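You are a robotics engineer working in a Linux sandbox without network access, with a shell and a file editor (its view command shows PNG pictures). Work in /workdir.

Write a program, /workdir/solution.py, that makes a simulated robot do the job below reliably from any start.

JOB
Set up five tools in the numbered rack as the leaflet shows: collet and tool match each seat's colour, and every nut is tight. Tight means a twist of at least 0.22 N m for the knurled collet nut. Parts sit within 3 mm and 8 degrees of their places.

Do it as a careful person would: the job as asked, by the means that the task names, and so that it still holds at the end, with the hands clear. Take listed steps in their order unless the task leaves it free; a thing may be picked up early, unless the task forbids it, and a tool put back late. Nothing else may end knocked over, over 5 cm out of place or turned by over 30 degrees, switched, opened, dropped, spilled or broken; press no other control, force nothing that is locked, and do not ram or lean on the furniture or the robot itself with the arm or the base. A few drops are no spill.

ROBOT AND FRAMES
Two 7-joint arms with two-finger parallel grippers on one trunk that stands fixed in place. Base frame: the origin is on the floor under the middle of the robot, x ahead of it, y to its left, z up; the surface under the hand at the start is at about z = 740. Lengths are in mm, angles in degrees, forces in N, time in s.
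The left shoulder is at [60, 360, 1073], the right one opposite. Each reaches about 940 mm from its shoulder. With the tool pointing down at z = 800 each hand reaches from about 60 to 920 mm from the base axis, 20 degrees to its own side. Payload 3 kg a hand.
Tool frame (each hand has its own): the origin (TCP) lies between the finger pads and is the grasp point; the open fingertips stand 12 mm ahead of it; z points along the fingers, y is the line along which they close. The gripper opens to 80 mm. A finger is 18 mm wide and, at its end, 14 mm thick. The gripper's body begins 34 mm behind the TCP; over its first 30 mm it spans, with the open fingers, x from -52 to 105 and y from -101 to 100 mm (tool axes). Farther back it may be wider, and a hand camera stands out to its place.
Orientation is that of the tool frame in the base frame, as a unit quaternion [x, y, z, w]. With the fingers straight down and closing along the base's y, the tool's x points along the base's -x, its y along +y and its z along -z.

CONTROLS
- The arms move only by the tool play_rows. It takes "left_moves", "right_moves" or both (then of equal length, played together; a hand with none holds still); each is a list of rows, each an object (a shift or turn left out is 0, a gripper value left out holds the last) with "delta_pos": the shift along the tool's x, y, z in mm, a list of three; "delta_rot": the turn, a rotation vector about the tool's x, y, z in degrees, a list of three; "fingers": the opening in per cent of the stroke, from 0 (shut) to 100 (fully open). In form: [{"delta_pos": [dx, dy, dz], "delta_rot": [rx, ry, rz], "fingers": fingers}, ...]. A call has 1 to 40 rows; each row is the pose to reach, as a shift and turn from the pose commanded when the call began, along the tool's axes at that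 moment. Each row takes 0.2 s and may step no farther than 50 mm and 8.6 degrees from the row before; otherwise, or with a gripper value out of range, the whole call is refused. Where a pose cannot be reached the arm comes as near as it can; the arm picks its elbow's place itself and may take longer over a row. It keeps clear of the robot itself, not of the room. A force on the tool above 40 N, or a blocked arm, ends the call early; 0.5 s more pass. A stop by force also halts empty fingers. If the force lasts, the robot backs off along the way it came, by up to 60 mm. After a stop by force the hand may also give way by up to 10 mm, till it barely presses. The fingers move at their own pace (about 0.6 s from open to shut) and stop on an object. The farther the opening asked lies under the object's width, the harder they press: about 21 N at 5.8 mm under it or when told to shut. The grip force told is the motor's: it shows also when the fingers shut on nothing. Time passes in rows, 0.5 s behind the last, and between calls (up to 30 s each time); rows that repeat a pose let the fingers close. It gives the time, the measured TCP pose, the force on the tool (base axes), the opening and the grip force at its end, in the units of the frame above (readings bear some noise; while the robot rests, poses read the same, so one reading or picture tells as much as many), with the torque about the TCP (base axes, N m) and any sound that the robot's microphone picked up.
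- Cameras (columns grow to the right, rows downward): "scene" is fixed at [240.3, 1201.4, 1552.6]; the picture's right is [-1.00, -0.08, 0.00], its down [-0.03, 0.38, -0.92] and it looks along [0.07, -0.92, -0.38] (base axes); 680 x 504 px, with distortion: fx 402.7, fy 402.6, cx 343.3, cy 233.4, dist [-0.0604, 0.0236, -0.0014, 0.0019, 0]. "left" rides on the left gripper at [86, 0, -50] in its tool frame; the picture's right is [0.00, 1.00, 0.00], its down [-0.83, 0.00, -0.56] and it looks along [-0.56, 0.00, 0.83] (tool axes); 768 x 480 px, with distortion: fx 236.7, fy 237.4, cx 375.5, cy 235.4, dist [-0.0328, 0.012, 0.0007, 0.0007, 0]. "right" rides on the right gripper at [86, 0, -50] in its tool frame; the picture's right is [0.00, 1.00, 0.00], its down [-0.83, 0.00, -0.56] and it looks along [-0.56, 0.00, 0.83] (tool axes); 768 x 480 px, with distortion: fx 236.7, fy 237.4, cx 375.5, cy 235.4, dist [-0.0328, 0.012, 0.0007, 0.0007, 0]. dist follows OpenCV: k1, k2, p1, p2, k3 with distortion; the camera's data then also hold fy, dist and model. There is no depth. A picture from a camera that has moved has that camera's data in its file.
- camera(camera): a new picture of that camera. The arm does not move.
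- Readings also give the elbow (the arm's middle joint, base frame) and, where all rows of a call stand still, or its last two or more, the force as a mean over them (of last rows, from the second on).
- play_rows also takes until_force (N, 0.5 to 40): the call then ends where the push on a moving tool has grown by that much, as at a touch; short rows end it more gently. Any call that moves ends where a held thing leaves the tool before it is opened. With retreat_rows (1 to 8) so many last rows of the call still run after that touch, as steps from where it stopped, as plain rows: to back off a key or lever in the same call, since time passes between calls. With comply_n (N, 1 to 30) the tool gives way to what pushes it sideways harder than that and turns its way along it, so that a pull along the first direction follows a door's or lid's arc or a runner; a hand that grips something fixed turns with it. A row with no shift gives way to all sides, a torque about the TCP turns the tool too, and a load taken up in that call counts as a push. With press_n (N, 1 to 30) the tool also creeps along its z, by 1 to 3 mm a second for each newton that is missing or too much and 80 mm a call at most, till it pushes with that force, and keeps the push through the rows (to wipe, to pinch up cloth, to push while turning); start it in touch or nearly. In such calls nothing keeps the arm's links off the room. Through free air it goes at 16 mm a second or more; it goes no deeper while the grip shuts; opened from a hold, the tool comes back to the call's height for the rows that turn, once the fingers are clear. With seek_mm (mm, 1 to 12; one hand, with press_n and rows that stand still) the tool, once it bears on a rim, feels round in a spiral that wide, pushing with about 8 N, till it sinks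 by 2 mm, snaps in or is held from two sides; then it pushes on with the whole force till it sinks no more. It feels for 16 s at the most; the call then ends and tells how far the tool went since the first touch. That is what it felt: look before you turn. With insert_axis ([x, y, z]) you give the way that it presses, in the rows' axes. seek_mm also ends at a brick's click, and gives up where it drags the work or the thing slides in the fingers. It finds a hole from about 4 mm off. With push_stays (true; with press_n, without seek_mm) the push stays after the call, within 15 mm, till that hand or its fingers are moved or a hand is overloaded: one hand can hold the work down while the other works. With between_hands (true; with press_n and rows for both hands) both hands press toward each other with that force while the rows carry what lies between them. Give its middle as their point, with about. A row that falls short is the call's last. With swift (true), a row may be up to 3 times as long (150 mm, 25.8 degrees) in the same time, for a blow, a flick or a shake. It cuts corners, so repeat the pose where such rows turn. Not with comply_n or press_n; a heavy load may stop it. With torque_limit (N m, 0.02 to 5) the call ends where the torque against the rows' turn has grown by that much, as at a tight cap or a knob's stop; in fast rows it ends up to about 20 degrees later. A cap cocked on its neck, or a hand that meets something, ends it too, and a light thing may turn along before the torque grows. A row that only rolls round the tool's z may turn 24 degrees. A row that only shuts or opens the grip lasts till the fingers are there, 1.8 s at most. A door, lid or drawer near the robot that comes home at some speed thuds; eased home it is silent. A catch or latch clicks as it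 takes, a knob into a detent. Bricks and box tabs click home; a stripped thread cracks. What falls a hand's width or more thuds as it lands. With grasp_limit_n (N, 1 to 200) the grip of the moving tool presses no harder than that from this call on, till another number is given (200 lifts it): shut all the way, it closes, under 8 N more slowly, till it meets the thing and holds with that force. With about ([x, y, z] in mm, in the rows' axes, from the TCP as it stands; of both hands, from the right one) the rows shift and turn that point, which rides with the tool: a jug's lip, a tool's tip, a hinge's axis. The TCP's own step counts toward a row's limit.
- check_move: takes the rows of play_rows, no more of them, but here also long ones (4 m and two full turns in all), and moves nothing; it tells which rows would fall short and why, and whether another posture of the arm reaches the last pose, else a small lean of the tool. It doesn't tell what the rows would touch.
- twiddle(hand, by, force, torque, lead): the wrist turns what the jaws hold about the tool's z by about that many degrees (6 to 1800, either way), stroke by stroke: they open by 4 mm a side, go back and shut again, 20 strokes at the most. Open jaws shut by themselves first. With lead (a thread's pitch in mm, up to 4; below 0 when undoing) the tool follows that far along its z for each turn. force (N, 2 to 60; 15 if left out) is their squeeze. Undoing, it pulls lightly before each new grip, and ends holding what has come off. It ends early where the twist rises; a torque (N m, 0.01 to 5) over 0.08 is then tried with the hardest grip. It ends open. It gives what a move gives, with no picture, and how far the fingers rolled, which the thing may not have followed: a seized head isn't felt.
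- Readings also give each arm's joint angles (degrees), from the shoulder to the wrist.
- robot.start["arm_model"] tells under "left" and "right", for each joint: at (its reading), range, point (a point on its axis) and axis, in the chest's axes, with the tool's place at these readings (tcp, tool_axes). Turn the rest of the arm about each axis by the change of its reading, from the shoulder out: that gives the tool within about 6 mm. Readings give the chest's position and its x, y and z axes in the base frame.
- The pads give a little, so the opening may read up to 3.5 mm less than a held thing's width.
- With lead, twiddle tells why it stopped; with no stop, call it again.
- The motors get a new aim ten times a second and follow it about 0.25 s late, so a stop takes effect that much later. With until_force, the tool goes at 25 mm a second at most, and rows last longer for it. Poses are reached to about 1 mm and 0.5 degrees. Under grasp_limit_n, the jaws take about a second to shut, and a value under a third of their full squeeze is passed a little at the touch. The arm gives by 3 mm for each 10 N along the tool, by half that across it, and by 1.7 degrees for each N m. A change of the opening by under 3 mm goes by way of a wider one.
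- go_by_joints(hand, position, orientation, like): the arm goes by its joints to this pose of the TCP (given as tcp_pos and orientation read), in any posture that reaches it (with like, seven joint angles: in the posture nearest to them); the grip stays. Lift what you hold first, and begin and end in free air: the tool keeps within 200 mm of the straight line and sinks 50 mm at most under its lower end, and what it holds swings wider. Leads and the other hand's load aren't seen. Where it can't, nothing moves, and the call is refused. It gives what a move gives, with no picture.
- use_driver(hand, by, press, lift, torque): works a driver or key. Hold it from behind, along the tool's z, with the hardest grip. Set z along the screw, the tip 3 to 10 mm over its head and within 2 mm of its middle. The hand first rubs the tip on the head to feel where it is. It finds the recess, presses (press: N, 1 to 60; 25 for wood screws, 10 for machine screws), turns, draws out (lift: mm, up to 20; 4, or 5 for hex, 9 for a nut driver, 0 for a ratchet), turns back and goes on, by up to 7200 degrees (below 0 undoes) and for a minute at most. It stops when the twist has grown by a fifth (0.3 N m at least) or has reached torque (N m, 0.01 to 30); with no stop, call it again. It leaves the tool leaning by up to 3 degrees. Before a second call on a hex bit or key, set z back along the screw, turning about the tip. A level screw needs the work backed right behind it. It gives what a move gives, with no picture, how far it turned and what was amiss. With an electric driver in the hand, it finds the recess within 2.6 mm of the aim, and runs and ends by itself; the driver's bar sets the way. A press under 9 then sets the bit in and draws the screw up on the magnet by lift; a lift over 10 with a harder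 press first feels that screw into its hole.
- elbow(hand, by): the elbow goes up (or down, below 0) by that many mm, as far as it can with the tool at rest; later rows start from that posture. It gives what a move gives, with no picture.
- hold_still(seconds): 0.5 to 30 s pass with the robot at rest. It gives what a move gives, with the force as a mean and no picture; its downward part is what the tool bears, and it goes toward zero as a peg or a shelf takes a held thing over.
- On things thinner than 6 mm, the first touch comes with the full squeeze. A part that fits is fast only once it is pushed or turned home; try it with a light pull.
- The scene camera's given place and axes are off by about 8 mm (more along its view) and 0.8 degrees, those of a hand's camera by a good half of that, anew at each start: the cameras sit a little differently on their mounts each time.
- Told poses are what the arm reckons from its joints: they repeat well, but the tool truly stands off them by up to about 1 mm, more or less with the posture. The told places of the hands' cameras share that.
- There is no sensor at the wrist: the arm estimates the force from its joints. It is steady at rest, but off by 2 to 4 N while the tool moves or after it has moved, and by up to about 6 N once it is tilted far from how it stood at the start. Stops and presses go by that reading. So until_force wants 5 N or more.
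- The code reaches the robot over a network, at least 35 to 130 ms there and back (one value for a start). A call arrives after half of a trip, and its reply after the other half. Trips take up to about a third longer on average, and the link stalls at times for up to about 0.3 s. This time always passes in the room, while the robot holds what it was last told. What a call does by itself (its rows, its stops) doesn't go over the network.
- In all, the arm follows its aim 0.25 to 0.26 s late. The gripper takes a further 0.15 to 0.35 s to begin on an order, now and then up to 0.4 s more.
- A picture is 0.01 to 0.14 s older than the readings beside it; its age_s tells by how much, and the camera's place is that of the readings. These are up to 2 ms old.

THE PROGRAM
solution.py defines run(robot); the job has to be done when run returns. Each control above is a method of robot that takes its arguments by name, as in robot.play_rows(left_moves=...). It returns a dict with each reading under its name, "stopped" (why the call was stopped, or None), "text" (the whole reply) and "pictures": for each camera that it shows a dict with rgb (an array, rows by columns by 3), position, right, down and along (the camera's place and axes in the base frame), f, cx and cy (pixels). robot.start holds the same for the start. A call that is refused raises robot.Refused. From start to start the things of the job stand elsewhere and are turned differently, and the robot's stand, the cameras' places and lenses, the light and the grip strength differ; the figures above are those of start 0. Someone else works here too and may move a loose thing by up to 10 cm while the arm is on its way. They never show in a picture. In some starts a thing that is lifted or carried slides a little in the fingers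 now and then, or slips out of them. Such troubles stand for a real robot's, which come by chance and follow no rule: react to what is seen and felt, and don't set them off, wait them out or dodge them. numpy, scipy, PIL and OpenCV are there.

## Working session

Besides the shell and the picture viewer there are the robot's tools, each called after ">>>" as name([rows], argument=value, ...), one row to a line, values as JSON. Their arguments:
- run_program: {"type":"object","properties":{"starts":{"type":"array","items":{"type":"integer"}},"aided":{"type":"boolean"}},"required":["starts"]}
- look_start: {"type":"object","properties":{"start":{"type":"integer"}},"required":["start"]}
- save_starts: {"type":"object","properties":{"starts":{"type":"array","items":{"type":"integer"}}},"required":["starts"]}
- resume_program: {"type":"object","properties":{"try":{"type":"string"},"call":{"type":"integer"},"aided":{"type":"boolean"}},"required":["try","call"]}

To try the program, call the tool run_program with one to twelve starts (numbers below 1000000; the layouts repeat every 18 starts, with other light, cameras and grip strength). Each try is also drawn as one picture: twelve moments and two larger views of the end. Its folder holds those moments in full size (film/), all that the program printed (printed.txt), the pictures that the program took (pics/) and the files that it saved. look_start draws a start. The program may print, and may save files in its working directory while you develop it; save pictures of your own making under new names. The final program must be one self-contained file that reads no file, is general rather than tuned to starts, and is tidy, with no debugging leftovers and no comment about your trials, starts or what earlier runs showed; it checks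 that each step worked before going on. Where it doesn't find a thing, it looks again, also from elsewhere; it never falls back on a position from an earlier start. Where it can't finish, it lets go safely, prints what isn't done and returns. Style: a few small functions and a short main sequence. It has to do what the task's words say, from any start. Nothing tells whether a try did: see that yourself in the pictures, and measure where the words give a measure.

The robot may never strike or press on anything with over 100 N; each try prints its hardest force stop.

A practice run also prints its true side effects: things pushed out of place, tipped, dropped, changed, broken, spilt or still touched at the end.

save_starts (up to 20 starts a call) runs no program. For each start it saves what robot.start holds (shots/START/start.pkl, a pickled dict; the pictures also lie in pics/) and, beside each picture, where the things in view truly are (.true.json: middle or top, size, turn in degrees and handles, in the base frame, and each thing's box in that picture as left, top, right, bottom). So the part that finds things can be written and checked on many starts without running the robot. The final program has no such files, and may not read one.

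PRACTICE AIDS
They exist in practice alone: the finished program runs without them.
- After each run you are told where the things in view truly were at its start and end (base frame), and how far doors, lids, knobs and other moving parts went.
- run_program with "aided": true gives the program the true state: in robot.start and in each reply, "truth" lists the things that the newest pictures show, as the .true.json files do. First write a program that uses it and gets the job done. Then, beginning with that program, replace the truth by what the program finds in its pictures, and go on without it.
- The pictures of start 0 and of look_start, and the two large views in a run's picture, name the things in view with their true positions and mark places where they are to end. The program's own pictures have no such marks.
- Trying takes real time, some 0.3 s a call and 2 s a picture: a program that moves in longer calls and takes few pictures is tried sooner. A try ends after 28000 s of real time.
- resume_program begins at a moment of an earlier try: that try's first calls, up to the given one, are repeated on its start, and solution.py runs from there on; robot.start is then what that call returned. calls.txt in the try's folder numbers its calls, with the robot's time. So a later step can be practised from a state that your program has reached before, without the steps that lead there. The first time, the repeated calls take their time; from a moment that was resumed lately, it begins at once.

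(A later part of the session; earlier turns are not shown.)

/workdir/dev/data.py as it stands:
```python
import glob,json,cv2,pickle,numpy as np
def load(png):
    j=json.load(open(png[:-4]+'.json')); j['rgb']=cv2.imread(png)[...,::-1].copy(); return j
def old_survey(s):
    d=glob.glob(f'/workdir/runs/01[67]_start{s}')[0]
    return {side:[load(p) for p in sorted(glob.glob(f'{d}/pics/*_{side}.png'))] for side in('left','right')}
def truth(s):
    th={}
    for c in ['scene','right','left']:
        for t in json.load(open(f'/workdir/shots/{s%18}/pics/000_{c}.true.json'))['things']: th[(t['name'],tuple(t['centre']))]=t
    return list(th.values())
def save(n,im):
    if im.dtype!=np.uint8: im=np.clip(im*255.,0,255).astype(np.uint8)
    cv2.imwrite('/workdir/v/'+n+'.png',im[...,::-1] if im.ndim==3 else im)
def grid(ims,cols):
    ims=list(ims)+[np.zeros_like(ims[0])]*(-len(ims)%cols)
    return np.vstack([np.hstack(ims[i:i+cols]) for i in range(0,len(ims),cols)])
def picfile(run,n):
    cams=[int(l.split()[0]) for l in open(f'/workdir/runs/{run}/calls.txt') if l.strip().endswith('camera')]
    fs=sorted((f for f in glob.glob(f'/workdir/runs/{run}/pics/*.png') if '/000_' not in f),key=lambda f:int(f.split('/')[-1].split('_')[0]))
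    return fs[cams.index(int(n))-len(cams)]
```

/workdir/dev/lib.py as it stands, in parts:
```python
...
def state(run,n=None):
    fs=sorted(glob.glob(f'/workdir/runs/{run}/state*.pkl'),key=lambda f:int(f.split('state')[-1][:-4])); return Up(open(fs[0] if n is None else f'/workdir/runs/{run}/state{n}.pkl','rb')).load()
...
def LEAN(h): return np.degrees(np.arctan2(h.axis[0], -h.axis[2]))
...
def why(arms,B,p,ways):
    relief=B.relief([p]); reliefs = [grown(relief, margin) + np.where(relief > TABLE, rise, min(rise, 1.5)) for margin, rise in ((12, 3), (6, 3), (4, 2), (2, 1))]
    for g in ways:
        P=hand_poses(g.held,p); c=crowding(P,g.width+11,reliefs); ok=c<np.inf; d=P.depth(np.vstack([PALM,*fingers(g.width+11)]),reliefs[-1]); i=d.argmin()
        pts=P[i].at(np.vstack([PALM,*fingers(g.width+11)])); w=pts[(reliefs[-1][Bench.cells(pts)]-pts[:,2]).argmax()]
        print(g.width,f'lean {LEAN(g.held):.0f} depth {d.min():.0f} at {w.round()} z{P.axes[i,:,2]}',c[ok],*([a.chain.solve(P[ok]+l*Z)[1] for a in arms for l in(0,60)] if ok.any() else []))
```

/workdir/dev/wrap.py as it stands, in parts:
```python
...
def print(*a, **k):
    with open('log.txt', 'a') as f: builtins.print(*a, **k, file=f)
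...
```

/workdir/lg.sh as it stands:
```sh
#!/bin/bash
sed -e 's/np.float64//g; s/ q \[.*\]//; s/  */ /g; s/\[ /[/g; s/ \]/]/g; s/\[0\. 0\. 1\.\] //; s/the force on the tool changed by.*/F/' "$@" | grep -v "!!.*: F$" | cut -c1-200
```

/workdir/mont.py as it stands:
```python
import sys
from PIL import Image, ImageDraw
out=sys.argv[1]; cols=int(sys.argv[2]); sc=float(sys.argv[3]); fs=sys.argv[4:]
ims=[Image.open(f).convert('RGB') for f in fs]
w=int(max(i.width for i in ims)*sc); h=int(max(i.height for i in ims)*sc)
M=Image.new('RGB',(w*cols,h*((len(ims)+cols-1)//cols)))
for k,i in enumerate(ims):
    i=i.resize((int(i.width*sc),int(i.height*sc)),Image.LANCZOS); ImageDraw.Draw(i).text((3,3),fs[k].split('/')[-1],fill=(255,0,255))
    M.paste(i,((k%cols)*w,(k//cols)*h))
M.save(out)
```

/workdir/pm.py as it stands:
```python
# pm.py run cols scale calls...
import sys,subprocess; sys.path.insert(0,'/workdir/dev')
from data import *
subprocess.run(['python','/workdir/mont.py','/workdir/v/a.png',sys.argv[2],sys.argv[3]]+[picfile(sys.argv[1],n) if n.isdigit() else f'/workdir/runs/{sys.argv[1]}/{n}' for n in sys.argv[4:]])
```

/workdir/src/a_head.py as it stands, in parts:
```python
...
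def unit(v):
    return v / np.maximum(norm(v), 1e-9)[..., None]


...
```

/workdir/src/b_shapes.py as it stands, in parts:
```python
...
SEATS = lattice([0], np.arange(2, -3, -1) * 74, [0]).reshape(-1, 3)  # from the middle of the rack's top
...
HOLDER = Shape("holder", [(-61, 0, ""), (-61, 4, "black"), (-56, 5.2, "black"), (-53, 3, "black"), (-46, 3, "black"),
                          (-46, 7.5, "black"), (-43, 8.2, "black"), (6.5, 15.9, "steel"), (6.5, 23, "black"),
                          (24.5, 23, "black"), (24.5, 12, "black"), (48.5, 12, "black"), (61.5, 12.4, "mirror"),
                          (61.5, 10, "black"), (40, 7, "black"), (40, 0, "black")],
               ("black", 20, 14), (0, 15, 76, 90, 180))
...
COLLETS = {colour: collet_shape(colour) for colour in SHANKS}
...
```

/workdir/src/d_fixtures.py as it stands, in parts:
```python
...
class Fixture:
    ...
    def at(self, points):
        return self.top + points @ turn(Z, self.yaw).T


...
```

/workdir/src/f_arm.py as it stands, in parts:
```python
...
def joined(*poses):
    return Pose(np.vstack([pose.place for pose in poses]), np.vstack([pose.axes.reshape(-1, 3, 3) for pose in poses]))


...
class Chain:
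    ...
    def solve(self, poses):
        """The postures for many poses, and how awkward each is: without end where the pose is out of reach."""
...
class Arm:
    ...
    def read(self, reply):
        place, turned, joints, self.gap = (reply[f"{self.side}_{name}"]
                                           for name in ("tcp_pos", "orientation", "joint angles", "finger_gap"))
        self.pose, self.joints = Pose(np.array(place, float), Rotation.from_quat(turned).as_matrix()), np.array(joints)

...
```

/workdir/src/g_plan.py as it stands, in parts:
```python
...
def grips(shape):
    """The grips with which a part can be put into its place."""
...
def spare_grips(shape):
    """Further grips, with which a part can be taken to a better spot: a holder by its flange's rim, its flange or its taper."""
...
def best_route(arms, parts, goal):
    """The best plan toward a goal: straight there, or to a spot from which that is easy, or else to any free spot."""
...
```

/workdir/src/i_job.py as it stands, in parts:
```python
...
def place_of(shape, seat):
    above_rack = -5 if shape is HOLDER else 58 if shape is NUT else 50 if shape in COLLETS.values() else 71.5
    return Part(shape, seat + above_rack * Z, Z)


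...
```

>>> run_program(starts=[36,42,46,48,49,52], aided=true)

```text
start 36: the program ran to its end; ended at 716 s after 417 calls; force stops 0; side effects: none; picture: runs/025_start36/film.png
truly, at the start (base frame, mm): tool holder middle [452.0, 386.0, 760.0], turned 91.0 degrees; red collet middle [886.0, -175.0, 756.0], turned -80.0 degrees; red banded ball mill middle [705.0, -151.0, 781.0], turned -90.0 degrees; tool holder middle [474.0, 225.0, 762.0], turned 168.0 degrees; yellow collet middle [833.0, 123.0, 756.0], turned 91.0 degrees; yellow banded spot drill middle [657.0, -151.0, 781.0], turned -90.0 degrees; tool holder middle [773.0, 361.0, 761.0], turned 79.0 degrees; green collet middle [709.0, 10.0, 756.0], turned -137.0 degrees; green banded chamfer mill middle [753.0, -151.0, 781.0], turned -90.0 degrees; tool holder middle [817.0, 317.0, 760.0], turned 13.0 degrees; blue collet middle [533.0, 77.0, 756.0], turned -172.0 degrees; blue banded twist drill middle [801.0, -151.0, 781.0], turned -90.0 degrees; tool holder middle [809.0, 250.0, 762.0], turned -53.0 degrees; white collet middle [714.0, 202.0, 756.0], turned -123.0 degrees; white banded end mill middle [609.0, -151.0, 781.0], turned -90.0 degrees; knurled collet nut middle [622.0, -337.0, 752.0], turned 80.0 degrees
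truly, at the end (base frame, mm): tool holder middle [630.0, 2.0, 807.0], turned 90.0 degrees; red collet middle [886.0, -175.0, 756.0], turned -80.0 degrees; red banded ball mill middle [705.0, -151.0, 781.0], turned -90.0 degrees; tool holder middle [630.0, 76.0, 814.0], turned 10.0 degrees; yellow collet middle [833.0, 123.0, 756.0], turned 91.0 degrees; yellow banded spot drill middle [657.0, -151.0, 781.0], turned -90.0 degrees; tool holder middle [630.0, 299.0, 807.0], turned -89.0 degrees; green collet middle [709.0, 10.0, 756.0], turned -137.0 degrees; green banded chamfer mill middle [753.0, -151.0, 781.0], turned -90.0 degrees; tool holder middle [630.0, 224.0, 807.0], turned -90.0 degrees; blue collet middle [630.0, 76.0, 869.0], turned -172.0 degrees; tool holder middle [629.0, 150.0, 807.0], turned -90.0 degrees; white collet middle [631.0, 2.0, 862.0], turned -123.0 degrees; white banded end mill middle [609.0, -151.0, 781.0], turned -90.0 degrees; knurled collet nut middle [622.0, -337.0, 752.0], turned 80.0 degrees; knurled collet nut middle [534.0, -207.0, 752.0], turned -43.0 degrees

start 42: the program ran to its end; ended at 883 s after 593 calls; force stops 0; side effects: none; picture: runs/025_start42/film.png
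truly, at the start (base frame, mm): tool holder middle [773.0, 189.0, 760.0], turned 104.0 degrees; red collet middle [663.0, -322.0, 756.0], turned -51.0 degrees; red banded ball mill middle [705.0, -201.0, 781.0], turned -90.0 degrees; tool holder middle [743.0, 299.0, 762.0], turned 172.0 degrees; yellow collet middle [555.0, -83.0, 756.0], turned 4.0 degrees; yellow banded spot drill middle [657.0, -201.0, 781.0], turned -90.0 degrees; tool holder middle [545.0, 307.0, 762.0], turned 12.0 degrees; green banded chamfer mill middle [753.0, -201.0, 781.0], turned -90.0 degrees; tool holder middle [790.0, 106.0, 762.0], turned -143.0 degrees; blue collet middle [542.0, -286.0, 756.0], turned 135.0 degrees; blue banded twist drill middle [801.0, -201.0, 781.0], turned -90.0 degrees; tool holder middle [886.0, 337.0, 761.0], turned -120.0 degrees; white collet middle [577.0, -404.0, 756.0], turned 130.0 degrees; white banded end mill middle [609.0, -201.0, 781.0], turned -90.0 degrees; knurled collet nut middle [376.0, -201.0, 752.0], turned 34.0 degrees; knurled collet nut middle [918.0, -306.0, 752.0], turned 128.0 degrees
truly, at the end (base frame, mm): tool holder middle [697.0, -152.0, 780.0], turned 1.0 degrees; red collet middle [663.0, -322.0, 756.0], turned -51.0 degrees; red banded ball mill middle [707.0, -201.0, 782.0], turned -90.0 degrees; tool holder middle [743.0, 299.0, 762.0], turned 172.0 degrees; yellow collet middle [562.0, -59.0, 749.0], turned -13.0 degrees; yellow banded spot drill middle [659.0, -203.0, 782.0], turned -103.0 degrees; tool holder middle [578.0, -111.0, 763.0], turned -102.0 degrees; green banded chamfer mill middle [753.0, -201.0, 781.0], turned -90.0 degrees; tool holder middle [652.0, -153.0, 779.0], turned 55.0 degrees; blue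 collet middle [542.0, -286.0, 756.0], turned 135.0 degrees; blue banded twist drill middle [801.0, -201.0, 781.0], turned -90.0 degrees; tool holder middle [886.0, 337.0, 761.0], turned -120.0 degrees; white collet middle [577.0, -404.0, 756.0], turned 130.0 degrees; white banded end mill middle [608.0, -202.0, 782.0], turned -115.0 degrees; knurled collet nut middle [376.0, -201.0, 752.0], turned 34.0 degrees; knurled collet nut middle [443.0, -81.0, 752.0], turned 167.0 degrees

start 46: the program ran to its end; ended at 713 s after 427 calls; force stops 0; side effects: none; picture: runs/025_start46/film.png
truly, at the start (base frame, mm): tool holder middle [669.0, 119.0, 760.0], turned -100.0 degrees; red collet middle [732.0, 139.0, 756.0], turned -55.0 degrees; red banded ball mill middle [655.0, -251.0, 781.0], turned -90.0 degrees; tool holder middle [618.0, 260.0, 802.0], turned -60.0 degrees; yellow collet middle [693.0, -65.0, 756.0], turned 171.0 degrees; yellow banded spot drill middle [607.0, -251.0, 781.0], turned -90.0 degrees; tool holder middle [415.0, 338.0, 762.0], turned 150.0 degrees; green collet middle [790.0, -83.0, 756.0], turned -107.0 degrees; green banded chamfer mill middle [703.0, -251.0, 781.0], turned -90.0 degrees; tool holder middle [384.0, 198.0, 762.0], turned 15.0 degrees; blue collet middle [397.0, 7.0, 756.0], turned 172.0 degrees; blue banded twist drill middle [751.0, -251.0, 781.0], turned -90.0 degrees; tool holder middle [829.0, 438.0, 762.0], turned -43.0 degrees; white collet middle [840.0, -275.0, 756.0], turned -136.0 degrees; white banded end mill middle [559.0, -251.0, 781.0], turned -90.0 degrees; knurled collet nut middle [500.0, -311.0, 752.0], turned -63.0 degrees
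truly, at the end (base frame, mm): tool holder middle [580.0, 198.0, 807.0], turned -90.0 degrees; red collet middle [732.0, 139.0, 756.0], turned -55.0 degrees; red banded ball mill middle [655.0, -251.0, 781.0], turned -90.0 degrees; tool holder middle [580.0, -98.0, 807.0], turned -89.0 degrees; yellow collet middle [693.0, -65.0, 756.0], turned 171.0 degrees; yellow banded spot drill middle [607.0, -251.0, 781.0], turned -90.0 degrees; tool holder middle [580.0, 124.0, 807.0], turned -89.0 degrees; green collet middle [790.0, -83.0, 756.0], turned -107.0 degrees; green banded chamfer mill middle [703.0, -251.0, 781.0], turned -90.0 degrees; tool holder middle [580.0, -24.0, 807.0], turned -90.0 degrees; blue collet middle [485.0, -38.0, 749.0], turned -159.0 degrees; blue banded twist drill middle [751.0, -251.0, 781.0], turned -90.0 degrees; tool holder middle [580.0, 50.0, 807.0], turned 90.0 degrees; white collet middle [579.0, -99.0, 862.0], turned -126.0 degrees; white banded end mill middle [559.0, -251.0, 781.0], turned -90.0 degrees; knurled collet nut middle [500.0, -311.0, 752.0], turned -63.0 degrees

start 48: the program ran to its end; ended at 1597 s after 1015 calls; force stops 0; side effects: none; picture: runs/025_start48/film.png
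truly, at the start (base frame, mm): tool holder middle [371.0, -26.0, 762.0], turned -124.0 degrees; red collet middle [462.0, -128.0, 756.0], turned 105.0 degrees; red banded ball mill middle [655.0, -351.0, 781.0], turned -90.0 degrees; tool holder middle [431.0, 69.0, 762.0], turned -122.0 degrees; yellow collet middle [878.0, -375.0, 756.0], turned 172.0 degrees; yellow banded spot drill middle [607.0, -351.0, 781.0], turned -90.0 degrees; tool holder middle [688.0, 84.0, 760.0], turned -139.0 degrees; green collet middle [748.0, -227.0, 756.0], turned -50.0 degrees; green banded chamfer mill middle [703.0, -351.0, 781.0], turned -90.0 degrees; tool holder middle [800.0, 110.0, 761.0], turned 3.0 degrees; blue collet middle [672.0, -70.0, 756.0], turned -4.0 degrees; blue banded twist drill middle [751.0, -351.0, 781.0], turned -90.0 degrees; tool holder middle [530.0, 364.0, 762.0], turned -169.0 degrees; white collet middle [666.0, -420.0, 756.0], turned 174.0 degrees; white banded end mill middle [559.0, -351.0, 781.0], turned -90.0 degrees; knurled collet nut middle [316.0, -215.0, 752.0], turned -156.0 degrees
truly, at the end (base frame, mm): tool holder middle [580.0, -50.0, 807.0], turned -92.0 degrees; red collet middle [580.0, 99.0, 862.0], turned 87.0 degrees; red banded ball mill middle [580.0, 99.0, 883.0], turned -152.0 degrees; tool holder middle [580.0, -124.0, 807.0], turned -92.0 degrees; yellow collet middle [580.0, 24.0, 862.0], turned 172.0 degrees; yellow banded spot drill middle [580.0, 24.0, 883.0], turned -120.0 degrees; tool holder middle [580.0, 24.0, 807.0], turned -92.0 degrees; green banded chamfer mill middle [580.0, -50.0, 883.0], turned -93.0 degrees; tool holder middle [580.0, 98.0, 807.0], turned -92.0 degrees; blue banded twist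 drill middle [580.0, -124.0, 883.0], turned -90.0 degrees; tool holder middle [580.0, -198.0, 807.0], turned -92.0 degrees; white banded end mill middle [580.0, -198.0, 883.0], turned -92.0 degrees; knurled collet nut middle [580.0, 98.0, 870.0], turned 176.0 degrees; knurled collet nut middle [580.0, -50.0, 870.0], turned 22.0 degrees; knurled collet nut middle [580.0, 24.0, 870.0], turned 13.0 degrees; knurled collet nut middle [580.0, -124.0, 870.0], turned 9.0 degrees

start 49: the program ran to its end; ended at 539 s after 295 calls; force stops 0; side effects: none; picture: runs/025_start49/film.png
truly, at the start (base frame, mm): tool holder middle [685.0, 302.0, 760.0], turned 0.0 degrees; red collet middle [722.0, 80.0, 756.0], turned 77.0 degrees; red banded ball mill middle [655.0, -201.0, 781.0], turned -90.0 degrees; tool holder middle [868.0, 418.0, 762.0], turned 44.0 degrees; yellow collet middle [725.0, -60.0, 756.0], turned 134.0 degrees; yellow banded spot drill middle [607.0, -201.0, 781.0], turned -90.0 degrees; tool holder middle [373.0, 350.0, 762.0], turned -9.0 degrees; green collet middle [501.0, 90.0, 756.0], turned 67.0 degrees; green banded chamfer mill middle [703.0, -201.0, 781.0], turned -90.0 degrees; tool holder middle [711.0, 210.0, 762.0], turned -168.0 degrees; blue collet middle [494.0, -16.0, 756.0], turned 130.0 degrees; blue banded twist drill middle [751.0, -201.0, 781.0], turned -90.0 degrees; tool holder middle [483.0, 279.0, 762.0], turned 93.0 degrees; white collet middle [524.0, -224.0, 756.0], turned 159.0 degrees; white banded end mill middle [559.0, -201.0, 781.0], turned -90.0 degrees; knurled collet nut middle [835.0, -211.0, 752.0], turned -95.0 degrees
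truly, at the end (base frame, mm): tool holder middle [685.0, 302.0, 760.0], turned 0.0 degrees; red collet middle [722.0, 80.0, 756.0], turned 77.0 degrees; red banded ball mill middle [655.0, -201.0, 781.0], turned -90.0 degrees; tool holder middle [580.0, 174.0, 807.0], turned 90.0 degrees; yellow collet middle [725.0, -60.0, 756.0], turned 134.0 degrees; yellow banded spot drill middle [607.0, -201.0, 781.0], turned -90.0 degrees; tool holder middle [580.0, -48.0, 807.0], turned 90.0 degrees; green collet middle [501.0, 90.0, 756.0], turned 67.0 degrees; green banded chamfer mill middle [703.0, -201.0, 781.0], turned -90.0 degrees; tool holder middle [581.0, 26.0, 807.0], turned 90.0 degrees; blue collet middle [494.0, -16.0, 756.0], turned 130.0 degrees; blue banded twist drill middle [751.0, -201.0, 781.0], turned -90.0 degrees; tool holder middle [580.0, 100.0, 807.0], turned 90.0 degrees; white collet middle [524.0, -224.0, 756.0], turned 159.0 degrees; white banded end mill middle [559.0, -201.0, 781.0], turned -90.0 degrees; knurled collet nut middle [835.0, -211.0, 752.0], turned -95.0 degrees

start 52: the program ran to its end; ended at 822 s after 460 calls; force stops 0; side effects: none; picture: runs/025_start52/film.png
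truly, at the start (base frame, mm): tool holder middle [680.0, 341.0, 761.0], turned -141.0 degrees; red collet middle [661.0, 95.0, 756.0], turned 136.0 degrees; red banded ball mill middle [655.0, -151.0, 781.0], turned -90.0 degrees; tool holder middle [482.0, 119.0, 762.0], turned -171.0 degrees; yellow collet middle [666.0, 28.0, 756.0], turned 110.0 degrees; yellow banded spot drill middle [607.0, -151.0, 781.0], turned -90.0 degrees; tool holder middle [462.0, 334.0, 762.0], turned 94.0 degrees; green collet middle [605.0, -207.0, 756.0], turned -142.0 degrees; green banded chamfer mill middle [703.0, -151.0, 781.0], turned -90.0 degrees; tool holder middle [735.0, 228.0, 762.0], turned -31.0 degrees; blue collet middle [357.0, -83.0, 756.0], turned -157.0 degrees; blue banded twist drill middle [751.0, -151.0, 781.0], turned -90.0 degrees; tool holder middle [841.0, 496.0, 762.0], turned 19.0 degrees; white collet middle [793.0, -125.0, 756.0], turned -49.0 degrees; white banded end mill middle [559.0, -151.0, 781.0], turned -90.0 degrees; knurled collet nut middle [426.0, -40.0, 752.0], turned 100.0 degrees
truly, at the end (base frame, mm): tool holder middle [580.0, 298.0, 807.0], turned 91.0 degrees; red collet middle [580.0, 298.0, 862.0], turned 136.0 degrees; red banded ball mill middle [655.0, -151.0, 781.0], turned -90.0 degrees; tool holder middle [580.0, 2.0, 807.0], turned -91.0 degrees; yellow collet middle [580.0, 223.0, 862.0], turned 109.0 degrees; yellow banded spot drill middle [607.0, -151.0, 781.0], turned -90.0 degrees; tool holder middle [580.0, 150.0, 807.0], turned 90.0 degrees; green collet middle [580.0, 150.0, 862.0], turned -122.0 degrees; green banded chamfer mill middle [703.0, -151.0, 781.0], turned -90.0 degrees; tool holder middle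 [580.0, 76.0, 807.0], turned 91.0 degrees; blue collet middle [580.0, 76.0, 862.0], turned -157.0 degrees; blue banded twist drill middle [751.0, -151.0, 781.0], turned -90.0 degrees; tool holder middle [580.0, 224.0, 807.0], turned 90.0 degrees; white collet middle [580.0, 2.0, 862.0], turned -51.0 degrees; white banded end mill middle [580.0, 2.0, 883.0], turned -81.0 degrees; knurled collet nut middle [426.0, -40.0, 752.0], turned 100.0 degrees
```

```bash
cd /workdir; cat > sm.sh <<'E'
#!/bin/bash
# summary of failures per run
for d in "$@"; do echo "## $d"; awk '/^== /{c=$2" "$5} /seat: |Not done|All five|Error|^end t/{sub(/^(\[[0-9]*\] )*/,""); sub(/Still to.*/,""); sub(/; the commanded.*/,""); print c": "$0}' $d/log.txt | cut -c1-150; done
E
chmod +x sm.sh; ./sm.sh runs/025_*
```

```text
## runs/025_start36
fit_holder 213: red seat: the hand met something on its way to the holder
fit_holder 221: red seat: the hand met something on its way to the holder
fit_collet 308: blue seat: the fingers did not get hold of the blue collet
fit_collet 318: blue seat: the blue collet is not in its place
fit_collet 352: blue seat: no hand can get at the blue collet
fit_collet 360: blue seat: no hand can get at the blue collet
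fit_collet 397: blue seat: the hand met something on its way to the blue collet
fit_collet 397: Not done: the hand met something on its way to the blue collet. 
fit_collet 397: end t 716 real 739 cpu 90
## runs/025_start42
fit_holder 54: white seat: the holder does not go in
fit_holder 218: white seat: the holder slipped out of the fingers
fit_holder 232: white seat: the holder is not in its seat
fit_holder 321: white seat: the holder is not in its seat
fit_holder 483: white seat: the holder is not in its seat
fit_holder 483: Not done: the holder is not in its seat. 
fit_holder 483: end t 883 real 960 cpu 67
## runs/025_start46
fit_holder 88: blue seat: the holder slipped out of the fingers
fit_holder 143: green seat: the holder slipped out of the fingers
fit_holder 157: green seat: the holder slipped out of the fingers
fit_holder 287: red seat: the holder slipped out of the fingers
fit_collet 380: blue seat: the blue collet slipped out of the fingers
fit_collet 393: blue seat: no hand can get at the blue collet
fit_collet 401: blue seat: no hand can get at the blue collet
fit_collet 409: blue seat: no hand can get at the blue collet
fit_collet 417: blue seat: no hand can get at the blue collet
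fit_collet 417: Not done: no hand can get at the blue collet. 
fit_collet 417: end t 713 real 745 cpu 95
## runs/025_start48
fit_holder 54: white seat: right hand out of reach, approached as far as the arm can
fit_nut 656: yellow seat: the nut does not come home tight
fit_nut 743: yellow seat: the nut does not come home tight
fit_nut 835: red seat: the nut does not come home tight
fit_nut 921: red seat: the nut does not come home tight
fit_nut 989: All five tools are set up and their nuts are tight.
fit_nut 989: end t 1597 real 1530 cpu 93
## runs/025_start49
fit_holder 95: blue seat: the fingers did not get hold of the holder
fit_holder 243: red seat: no hand can get at the holder
fit_holder 243: red seat: no hand can get at the holder
fit_holder 251: red seat: the fingers did not get hold of the holder
fit_holder 269: red seat: no hand can get at the holder
fit_holder 281: red seat: the holder is not where it was seen
fit_holder 281: Not done: the holder is not where it was seen. 
fit_holder 281: end t 539 real 540 cpu 90
## runs/025_start52
fit_tool 389: white seat: the white tool is not in its place
fit_tool 415: white seat: no hand can get at the white tool
fit_tool 423: white seat: no hand can get at the white tool
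fit_tool 436: white seat: the white tool is not where it was seen
fit_tool 450: white seat: no hand can get at the white tool
fit_tool 450: Not done: no hand can get at the white tool. 
fit_tool 450: end t 822 real 867 cpu 117
```

```bash
cd /workdir; cat > seg.sh <<'E'
#!/bin/bash
# seg.sh run fromcall tocall
./lg.sh runs/$1/log.txt | awk -v a=$2 -v b=$3 '/^== /{p=($5>=a && $5<b)} (p||(a==0&&!s)) && NF; /^== /{s=1}' | sed -E 's/([0-9]\.[0-9])[0-9]+( |\])/\1\2/g; s/ tilt 0$//' | cut -c1-${4:-150}
E
cat > seg.sh <<'E'
#!/bin/bash
# seg.sh run fromcall tocall
./lg.sh runs/$1/log.txt | awk -v a=$2 -v b=$3 'BEGIN{p=(a==0)} /^== /{p=($5>=a && $5<b)} p && NF' | sed -E 's/ tilt 0$//' | cut -c1-${4:-150}
E
chmod +x seg.sh; ./seg.sh 025_start42 0 218 200 | grep -v "^ [a-z]" | head -24; echo; ./seg.sh 025_start36 80 125 | grep -E "slot|turned|rise|second"; echo; ./seg.sh 025_start52 389 415
```

```text
[3] [5] [7] [9] [11] [13] [15] [18] [20] [22] [24] [26] [28] [30] rack 1.3897437751293182 Fixture(top=array([620.5, 98.5, 812.]), yaw=(-0.6000000000000001))
[32] [34] [36] [38] calibrated right [5.11 4.17 -10.83 0.37 0.26 0.03] Fixture(top=array([629.44, 26.44, 812.]), yaw=(0.3204565456454199)) ('yellow', 'green', 'blue', 'red', 'white') (9, (0.2599720745
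[41] [43] [45] [47] calibrated left [2.73 2.73 11.78 0.11 -0.07 0.01] Fixture(top=array([629.18, 99.98, 812.]), yaw=(0.00946596176173245)) ('red', 'yellow', 'green', 'blue', 'white') (23, (0.236097602
fixtures [(0.7273930087685585), Fixture(top=array([703., -175., 758.]), yaw=(0.09999999999999987)), (0.6482704430818558), Fixture(top=array([694. , 410.5, 812.]), yaw=(0.09999999999999987)), (1.884010
[50] [52] [54] parts 
== fit_holder white call 54 t 94 real 128
[57] [59] inspect holder [772.02 189.43 760.81] [-0.24 0.94 0.24] 0.62 moved [0.82 1.15 -0.03] | err [-1. 0.4 0.8] tilt 76
take holder left width 24.5 gap 24.5 lean -50 cost 7.2 off [-0.13 -0.08 0.09]
[64] ref | err [0. 1.4 0.8] tilt 76
[67] hold holder 0.60 lean -50.0 -18.5 [0.81 0. 0.85] gap 24.5 | err [-1.2 1.7 -1.3] tilt 26
[70] hold holder 0.65 lean -18.5 -16.8 [-0.16 0. 2.15] gap 24.5 | err [-1.5 2.9 -1.5] tilt 5
[72] hold holder 0.68 lean -16.8 -18.0 [-1.61 0. 2.63] gap 24.5 | err [-2.5 3.1 -1.8] tilt 3
insert holder met True nudge [0. 0. 0.] off [0.17 0.08 57.29]
insert holder met True nudge [-3.21 3.83 0.] off [-3.13 3.28 57.19]
insert holder met True nudge [3.21 -3.83 0.] off [2.97 -4.22 57.09]
[83] hold holder 0.66 lean -18.0 -15.6 [-1. 0. 2.36] gap 24.5 | err [-2.5 3.9 -1.8] tilt 6
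insert holder met True nudge [0. 0. 0.] off [0.36 0.38 57.]
insert holder met True nudge [-3.45 -2.89 0.] off [-2.74 -3.22 56.6]
insert holder met True nudge [3.45 2.89 0.] off [4.36 2.78 56.7]
insert holder met True nudge [-3.21 3.83 0.] off [-2.34 3.28 56.8]
insert holder met True nudge [3.21 -3.83 0.] off [4.06 -4.42 56.9]
insert holder met True nudge [-6.66 0.94 0.] off [-6.44 0.78 56.8]
insert holder met True nudge [0.23 6.72 0.] off [0.56 5.78 63.]
insert holder met True nudge [-0.23 -6.72 0.] off [-0.04 -7.22 56.6]

[109] rise holder 0.2 0.60 | err [-0.4 0.1 -7.]
[145] rise holder 7.7 0.56 | err [1.4 0.1 -7.]
[147] [149] second look [-2.89 0.86 5.64] [0.04 -0.05 1.] 0.52
[151] slot [-1.5 0.25 0.] 120.0 0.38232136
turned gap 24.8 met False off [0.76 -0.24 -7.3]
[159] rise holder -1.9 0.64 | err [-0.6 0.1 0.]

== fit_tool white call 389 t 674 real 691
[391] [393] inspect white tool [558.56 -152.85 781.5] 0.44 moved [0.73 -3.09 0.] | err [-0.4 -1.8 0.5]
take white tool left width 10.0 gap 9.2 lean 0 cost 0.2 off [-0.16 -0.05 0.2]
[398] ref | err [-0.4 -0.8 -0.5]
[402] [404] target white collet [579.67 -0.31 862.] 0.72 moved [-0.26 -2.74 0.] | err [-0.3 -2.3 0.]
[406] hold white tool 0 gap 9.2 | err [-0.6 -1.5 -0.4] tilt 1
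insert white tool met False nudge [0. 0. 0.] off [0.36 0.34 0.3]
[411] rise white tool 1.3 0.44 | err [-0.2 -0.9 0.5]
[413] [415] second look [-2.03 3.54 -5.07] [0.25 0.05 0.97] 0.52
white seat: the white tool is not in its place
```

```bash
cd /workdir; ./seg.sh 025_start48 656 760 | sed 's/stopped in row//; s/(.* hand): the torque.*/T/' | head -26;  ./seg.sh 025_start46 380 401
```

```text
== fit_nut yellow call 656 t 1085 real 1104
[659] [661] inspect nut [405.83 -288.7 752.] 0.74 moved [-0.36 0.06 0.] | far
take nut left width 33 gap 33.0 lean 0 cost 0.7 off [0.01 0.23 -0.6]
[666] ref | far
[670] [672] target yellow collet [580.45 23.96 862.] 0.65 moved [0.21 0.25 0.] | err [0.4 -0. 0.]
[674] hold nut 0 gap 33.0 | far
insert nut met False nudge [0. 0. 0.] off [-0.23 0.07 -0.2]
 !! [683] play_rows {'left hand out of reach, approached as far as the arm can': 'row 4 (row 4: joint 7 at its end (1 is at the shoulder); short by 0.
stroke gap 32.8 turned 280 off [-0.14 0.77 -1.1] 
stroke gap 33.0 turned 155 off [-0.14 0.67 -1.9] left hand out of reach, approached as far as the arm can
 !! [693] play_rows {'left hand out of reach, approached as far as the arm can': 'row 1 (row 1: joint 7 at its end (1 is at the shoulder); short by 0.
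stroke gap 33.0 turned -0 off [0.46 0.67 0.5] left hand out of reach, approached as far as the arm can
 !! [698] play_rows {'left hand out of reach, approached as far as the arm can': 'row 1 (row 1: joint 7 at its end (1 is at the shoulder); short by 0.
stroke gap 33.0 turned 0 off [-0.04 -0.03 -0.5] left hand out of reach, approached as far as the arm can
 !! [703] play_rows {'left hand out of reach, approached as far as the arm can': 'row 1 (row 1: joint 7 at its end (1 is at the shoulder); short by 0.
stroke gap 33.0 turned 0 off [0.16 0.07 0.6] left hand out of reach, approached as far as the arm can
 !! [708] play_rows {'left hand out of reach, approached as far as the arm can': 'row 1 (row 1: joint 7 at its end (1 is at the shoulder); short by 0.
stroke gap 33.0 turned 0 off [-0.04 0.07 -0.6] left hand out of reach, approached as far as the arm can
 !! [713] play_rows {'left hand out of reach, approached as far as the arm can': 'row 1 (row 1: joint 7 at its end (1 is at the shoulder); short by 0.
stroke gap 33.0 turned 0 off [-0.04 0.17 0.6] left hand out of reach, approached as far as the arm can
 !! [718] play_rows {'left hand out of reach, approached as far as the arm can': 'row 1 (row 1: joint 7 at its end (1 is at the shoulder); short by 0.
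stroke gap 33.0 turned 0 off [-0.04 -0.53 -0.5] left hand out of reach, approached as far as the arm can
 !! [723] play_rows {'left hand out of reach, approached as far as the arm can': 'row 1 (row 1: joint 7 at its end (1 is at the shoulder); short by 0.
stroke gap 33.0 turned 0 off [0.16 0.47 0.6] left hand out of reach, approached as far as the arm can
 !! [728] play_rows {'left hand out of reach, approached as far as the arm can': 'row 1 (row 1: joint 7 at its end (1 is at the shoulder); short by 0.
stroke gap 33.0 turned 0 off [-0.04 0.07 -0.3] left hand out of reach, approached as far as the arm can
== fit_collet blue call 380 t 636 real 662
[382] [384] inspect blue collet [396.92 7.74 756.] 0.82 moved [-0.12 0.44 0.] | err [-0.1 0.7 0.]
take blue collet right width 18.4 gap 18.0 lean 0 cost 1.7 off [0.13 -0.81 0.2]
[389] ref | err [-0.1 0.7 0.]
 !! [392] play_rows {'stopped': 'stopped in row 10 (right hand): the held thing left the tool; the commanded pose is now th'}
blue seat: the blue collet slipped out of the fingers
== fit_collet blue call 393 t 654 real 679
[395] [397] [399] [401] parts 
 blue collet [483.77 -36.66 750.44] [0.38 -0.92 -0.11] 0.78
blue seat: no hand can get at the blue collet
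```

```bash
cd /workdir; grep -A4 "\[683\]" runs/025_start48/log.txt | sed 's/  */ /g' | cut -c1-260; grep -B2 "\[683\]" runs/025_start48/log.txt | head -2| sed 's/  */ /g'; python - <<'E'
import pickle,re,glob,numpy as np
s=pickle.load(open('shots/3/start.pkl','rb')); print(s['arm_model']['left']['range'])
np.set_printoptions(precision=2,suppress=True)
D={}
for f in glob.glob('runs/02[015]*/log.txt'):
    for m in re.finditer(r'target (\w+).*? moved \[(.*?)\] \| err \[(.*?)\] tilt 0',open(f).read()):
        mv,e=[np.array(x.split(),float) for x in m.groups()[1:]]
        if abs(e[2])<1: D.setdefault(m[1] if m[1] in('holder','white') else 'collet',[]).append(np.r_[e[:2],(e-mv)[:2]])
for k,v in D.items(): v=np.array(v); print(k,len(v),'mean',v.mean(0),'sd',v.std(0),'max',abs(v).max(0))
E
./seg.sh 025_start49 243 281 | grep -v "^ \[" ; ./seg.sh 025_start36 213 240 | head -12
```

```text
 !! [683] play_rows {'left hand out of reach, approached as far as the arm can': 'row 4 (row 4: joint 7 at its end (1 is at the shoulder); short by 0.0 mm and 25.0 degrees)'}
stroke gap 32.8 turned 280 off [-0.14 0.77 -1.1 ] q [ 96.7 73.2 -82.4 106.3 75.7 78.2 -159.9]
stroke gap 33.0 turned 155 off [-0.14 0.67 -1.9 ] left hand out of reach, approached as far as the arm can q [ -31.5 80.7 87. 105.8 -81.9 84.8 -208.9]
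 !! [693] play_rows {'left hand out of reach, approached as far as the arm can': 'row 1 (row 1: joint 7 at its end (1 is at the shoulder); short by 0.0 mm and 11.0 degrees)'}
stroke gap 33.0 turned -0 off [0.46 0.67 0.5 ] left hand out of reach, approached as far as the arm can q [ -31.6 90.2 93.1 105.8 -89.6 93. -208.5]
[674] hold nut 0 gap 33.0 | far
insert nut met False nudge [0. 0. 0.] off [-0.23 0.07 -0.2 ] q [ 35.2 25.3 -2.4 111.7 1.1 43.1 62.3]
[[-164.0, 164.0], [-99.0, 99.0], [-164.0, 164.0], [6.0, 174.0], [-164.0, 164.0], [-33.0, 179.0], [-209.0, 119.0]]
white 6 mean [-0.82 -0.87 -0.27  0.11] sd [0.6  0.78 0.77 0.21] max [1.5  2.3  1.24 0.44]
collet 16 mean [-0.07 -0.16 -0.17 -0.25] sd [0.51 0.56 0.39 0.48] max [1.3  1.1  0.9  1.07]
holder 21 mean [-0.27 -0.11 -0.26 -0.59] sd [0.48 0.67 1.16 0.48] max [1.1  1.3  5.15 1.62]
== fit_holder red call 243 t 441 real 444
red seat: no hand can get at the holder
== fit_holder red call 243 t 441 real 447
[245] [247] [249] [251] parts 
 holder [684.58 303.85 760.64] [0.97 0.01 0.25] 0.66
red seat: no hand can get at the holder
== fit_holder red call 251 t 453 real 463
[253] [255] [257] [259] parts 
 holder [577.89 215.53 832.39] [0.41 -0.87 0.27] 0.45
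[261] [263] inspect holder [571.65 202.73 834.29] [0.34 -0.94 0.09] 0.43 moved [-6.24 -12.8 1.9] | err [-8.3 28.7 27.3]
take holder left width 28 gap 0.0 lean -90 cost 7.0 off [0.18 0.53 -0.24]
red seat: the fingers did not get hold of the holder
== fit_holder red call 269 t 490 real 492
[271] [273] [275] [277] parts 
 holder [671.7 300.87 790.41] [0.62 0.06 0.79] 0.44
[279] [281] inspect holder [679.8 310.28 776.18] [0.82 0.19 0.54] 0.47 moved [8.09 9.41 -14.23] | err [-5.2 8.3 16.2] tilt 76
red seat: no hand can get at the holder
== fit_holder red call 213 t 402 real 429
[215] [217] inspect holder [771.63 362.92 760.45] [0.96 0.05 0.27] 0.68 moved [0.78 1.23 -0.23] | err [-1.4 1.9 -0.5] tilt 75
 !! [219] play_rows {'the left forearm leant on something, up to 26 N': ''}
 !! [220] play_rows {'stopped': 'stopped in row 3 (left hand): the arm was blocked (forearm on something outside); the comm', 'the left forearm leant 
 !! [221] play_rows {'the left forearm leant on something, up to 24 N': '', 'hardest press of base, trunk or arm so far': '35 N', 'stops so far': '1'}
red seat: the hand met something on its way to the holder
== fit_holder red call 221 t 419 real 445
 !! [222] play_rows {'the left forearm leant on something, up to 24 N': '', 'hardest press of base, trunk or arm so far': '35 N', 'stops so far': '1'}
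 !! [223] play_rows {'hardest press of base, trunk or arm so far': '35 N', 'stops so far': '1'}
[224] !! [225] play_rows {'hardest press of base, trunk or arm so far': '35 N', 'stops so far': '1'}
[226] inspect holder [771.53 363.1 760.41] [0.96 0.04 0.27] 0.69 moved [-0.1 0.18 -0.04] | err [-1.5 2.1 -0.6] tilt 75
 !! [227] play_rows {'hardest press of base, trunk or arm so far': '35 N', 'stops so far': '1'}
```

```bash
cd /workdir; grep -E "fixtures|take holder" runs/025_start36/log.txt | sed 's/np.float64//g; s/  */ /g; s/.*Fixture//' | sed -n '1p;$p'; grep -h -o "'the [a-z ]* leant on[^']*'" runs/0{19,2}*/{log,printed}.txt 2>/dev/null| sort | uniq -c;  ls runs/025_start36/film; sed -n '219,221p;228,232p' runs/025_start36/calls.txt; rm -f v/a.png; python pm.py 025_start36 2 0.9 film/$(ls runs/025_start36/film | sed -n 7p) 217
```

```text
(top=array([878. , 250.5, 740. ]), yaw=(-2.3000000000000003))]
take holder left width 24.5 gap 24.8 lean -60 cost 4.2 off [0.58 0.39 0.18] q [ 34.8 27.6 -6.8 133.6 57.5 41.6 28.2]
      1 'the left forearm leant on something, up to 22 N'
      3 'the left forearm leant on something, up to 24 N'
      1 'the left forearm leant on something, up to 25 N'
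      1 'the left forearm leant on something, up to 26 N'
      1 'the left forearm leant on something, up to 41 N'
      1 'the left forearm leant on something, up to 43 N'
      1 'the left forearm leant on something, up to 6 N'
00_0s.png
01_28s.png
02_55s.png
03_91s.png
04_134s.png
05_173s.png
06_238s.png
07_308s.png
08_383s.png
09_489s.png
10_604s.png
11_716s.png
219 417.2 s play_rows
220 418.3 s play_rows
221 419.4 s play_rows
228 431.8 s play_rows
229 432.9 s play_rows
230 434.1 s play_rows
231 437.8 s play_rows
232 440.2 s play_rows
```

View /workdir/v/a.png

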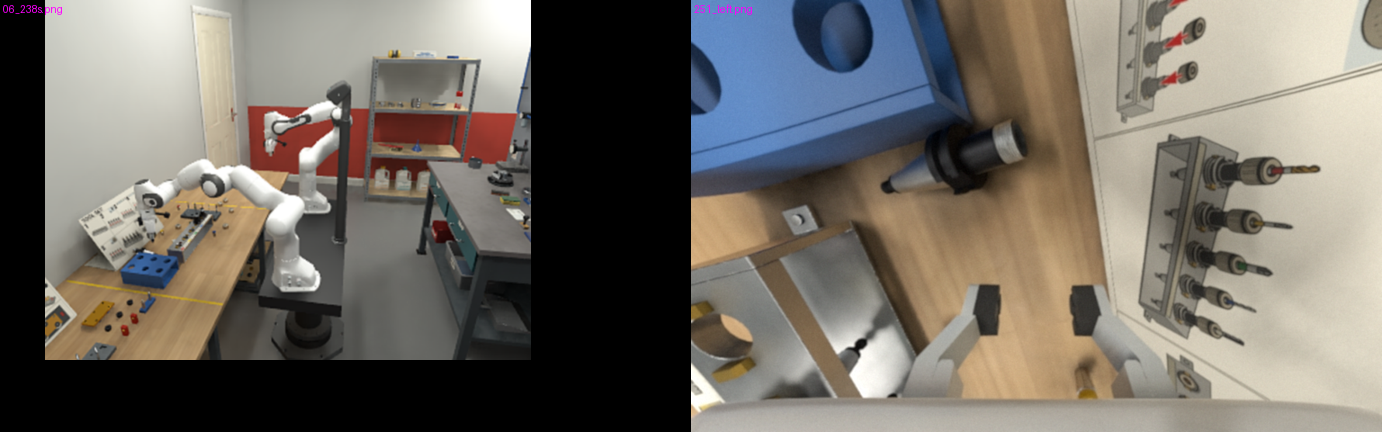

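```bash
cd /workdir; grep -l "leant" runs/*/log.txt runs/*/printed.txt; sed -n '/\[227\]/,/take holder/p' runs/025_start36/log.txt | sed "s/'hardest press.*//; s/  */ /g" | cut -c1-170; cat > dev/t6.py <<'E'
from lib import *
_,arms,B,_=state('025_start36',213); P=[p for p in B.loose if p.shape is HOLDER]; P[0].middle=np.array([771.63,362.92,760.45]); P[0].axis=unit(np.array([.96,.05,.27]))
pl=best_route(arms[:1],P,place_of(HOLDER,B.rack.at(SEATS)[0]+7*Z)); print(pl.cost,pl.grip.width,LEAN(pl.grip.held),pl.pose,pl.arm.chain.solve(joined(pl.pose)))
_,arms,B,_=state('025_start49',243); p=[p for p in B.loose if p.shape is HOLDER][0]; print(p.middle,p.axis)
S=spare_grips(HOLDER); why(arms[:1],B,p,grips(HOLDER)[1:5]+S[:6]+[g for g in S[6:] if g.width==30 and abs(LEAN(g.held))<80])
_,arms,B,_=state('025_start46',401); p=[p for p in B.loose if p.shape is COLLETS['blue']][0]; print(p.middle,p.axis)
why(arms[1:],B,p,spare_grips(p.shape)[:7:2])
E
python dev/t6.py
```

```text
runs/025_start36/log.txt
 !! [227] play_rows {
 !! [228] play_rows {'the left forearm leant on something, up to 22 N': '', 
 !! [229] play_rows {'stopped': 'stopped in row 3 (left hand): the arm was blocked (forearm on something outside); the comm', 'the left forearm leant on something, up to 
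 !! [230] play_rows {'the left forearm leant on something, up to 24 N': '', 
red seat: the hand met something on its way to the holder

== fit_holder red call 230 t 434 real 460
 !! [231] play_rows {'the left forearm leant on something, up to 25 N': '', 
 !! [232] play_rows {'the left forearm leant on something, up to 6 N': '', 
[233] !! [234] play_rows {
[235] inspect holder [771.62 362.88 760.46] [0.96 0.04 0.26] 0.68 moved [ 0.08 -0.22 0.04] | err [-1.4 1.9 -0.5] tilt 75
 !! [236] play_rows {
 !! [237] play_rows {
 !! [238] play_rows {
 !! [239] play_rows {
take holder left width 18 gap 18.0 lean 0 cost 15.8 off [-0.59 0.42 -0.14] q [ 20.3 57.7 -15.5 77.9 -33.9 54.3 -45.8]
11.200025734277538 18 0.0 Pose(place=array([783.94, 338.69, 778.48]), axes=array([[-0.26,  0.97, -0.01],
       [ 0.49,  0.14,  0.86],
       [ 0.83,  0.22, -0.51]])) (array([[ 20.66,  70.91, -10.88,  57.68, -46.93,  78.82, -38.09]]), array([0.3]))
[684.56 303.48 760.52] [ 0.97 -0.    0.26]
24.5 lean -80 depth 34 at [719. 331. 779.] z[ 0.03  0.63 -0.77] []
24.5 lean -70 depth 29 at [729. 332. 784.] z[-0.17  0.72 -0.67] []
24.5 lean -60 depth 30 at [727. 332. 783.] z[-0.34  0.66 -0.67] []
24.5 lean -50 depth 30 at [724. 332. 783.] z[-0.49  0.59 -0.64] []
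18 lean 0 depth 3 at [586. 290. 810.] z[ 0.16 -0.   -0.99] []
18 lean -180 depth 26 at [585. 284. 787.] z[ 0.36  0.   -0.93] []
18 lean 180 depth 14 at [585. 290. 799.] z[ 0.26 -0.   -0.97] []
18 lean -90 depth 14 at [585. 290. 799.] z[ 0.26 -0.   -0.97] []
18 lean 180 depth 26 at [585. 284. 787.] z[ 0.36  0.   -0.93] []
18 lean -0 depth 3 at [586. 290. 810.] z[ 0.16 -0.   -0.99] []
30 lean 60 depth 44 at [678. 331. 769.] z[-0.34  0.66 -0.67] []
30 lean 75 depth 40 at [672. 332. 773.] z[-0.09  0.74 -0.67] []
30 lean -60 depth 44 at [678. 331. 769.] z[-0.34  0.66 -0.67] []
30 lean -75 depth 47 at [683. 332. 766.] z[-0.06  0.62 -0.78] []
[483.77 -36.66 750.44] [ 0.38 -0.92 -0.11]
19.0 lean 45 depth 96 at [ 557. -123.  717.] z[ 0.37  0.93 -0.05] []
19.0 lean 75 depth 15 at [ 397. -103.  726.] z[ 0.32  0.5  -0.8 ] []
19.0 lean 105 depth 11 at [462. -40. 730.] z[ 0.51  0.03 -0.86] []
19.0 lean 135 depth 13 at [542.  20. 800.] z[ 0.46 -0.49 -0.74] []
```

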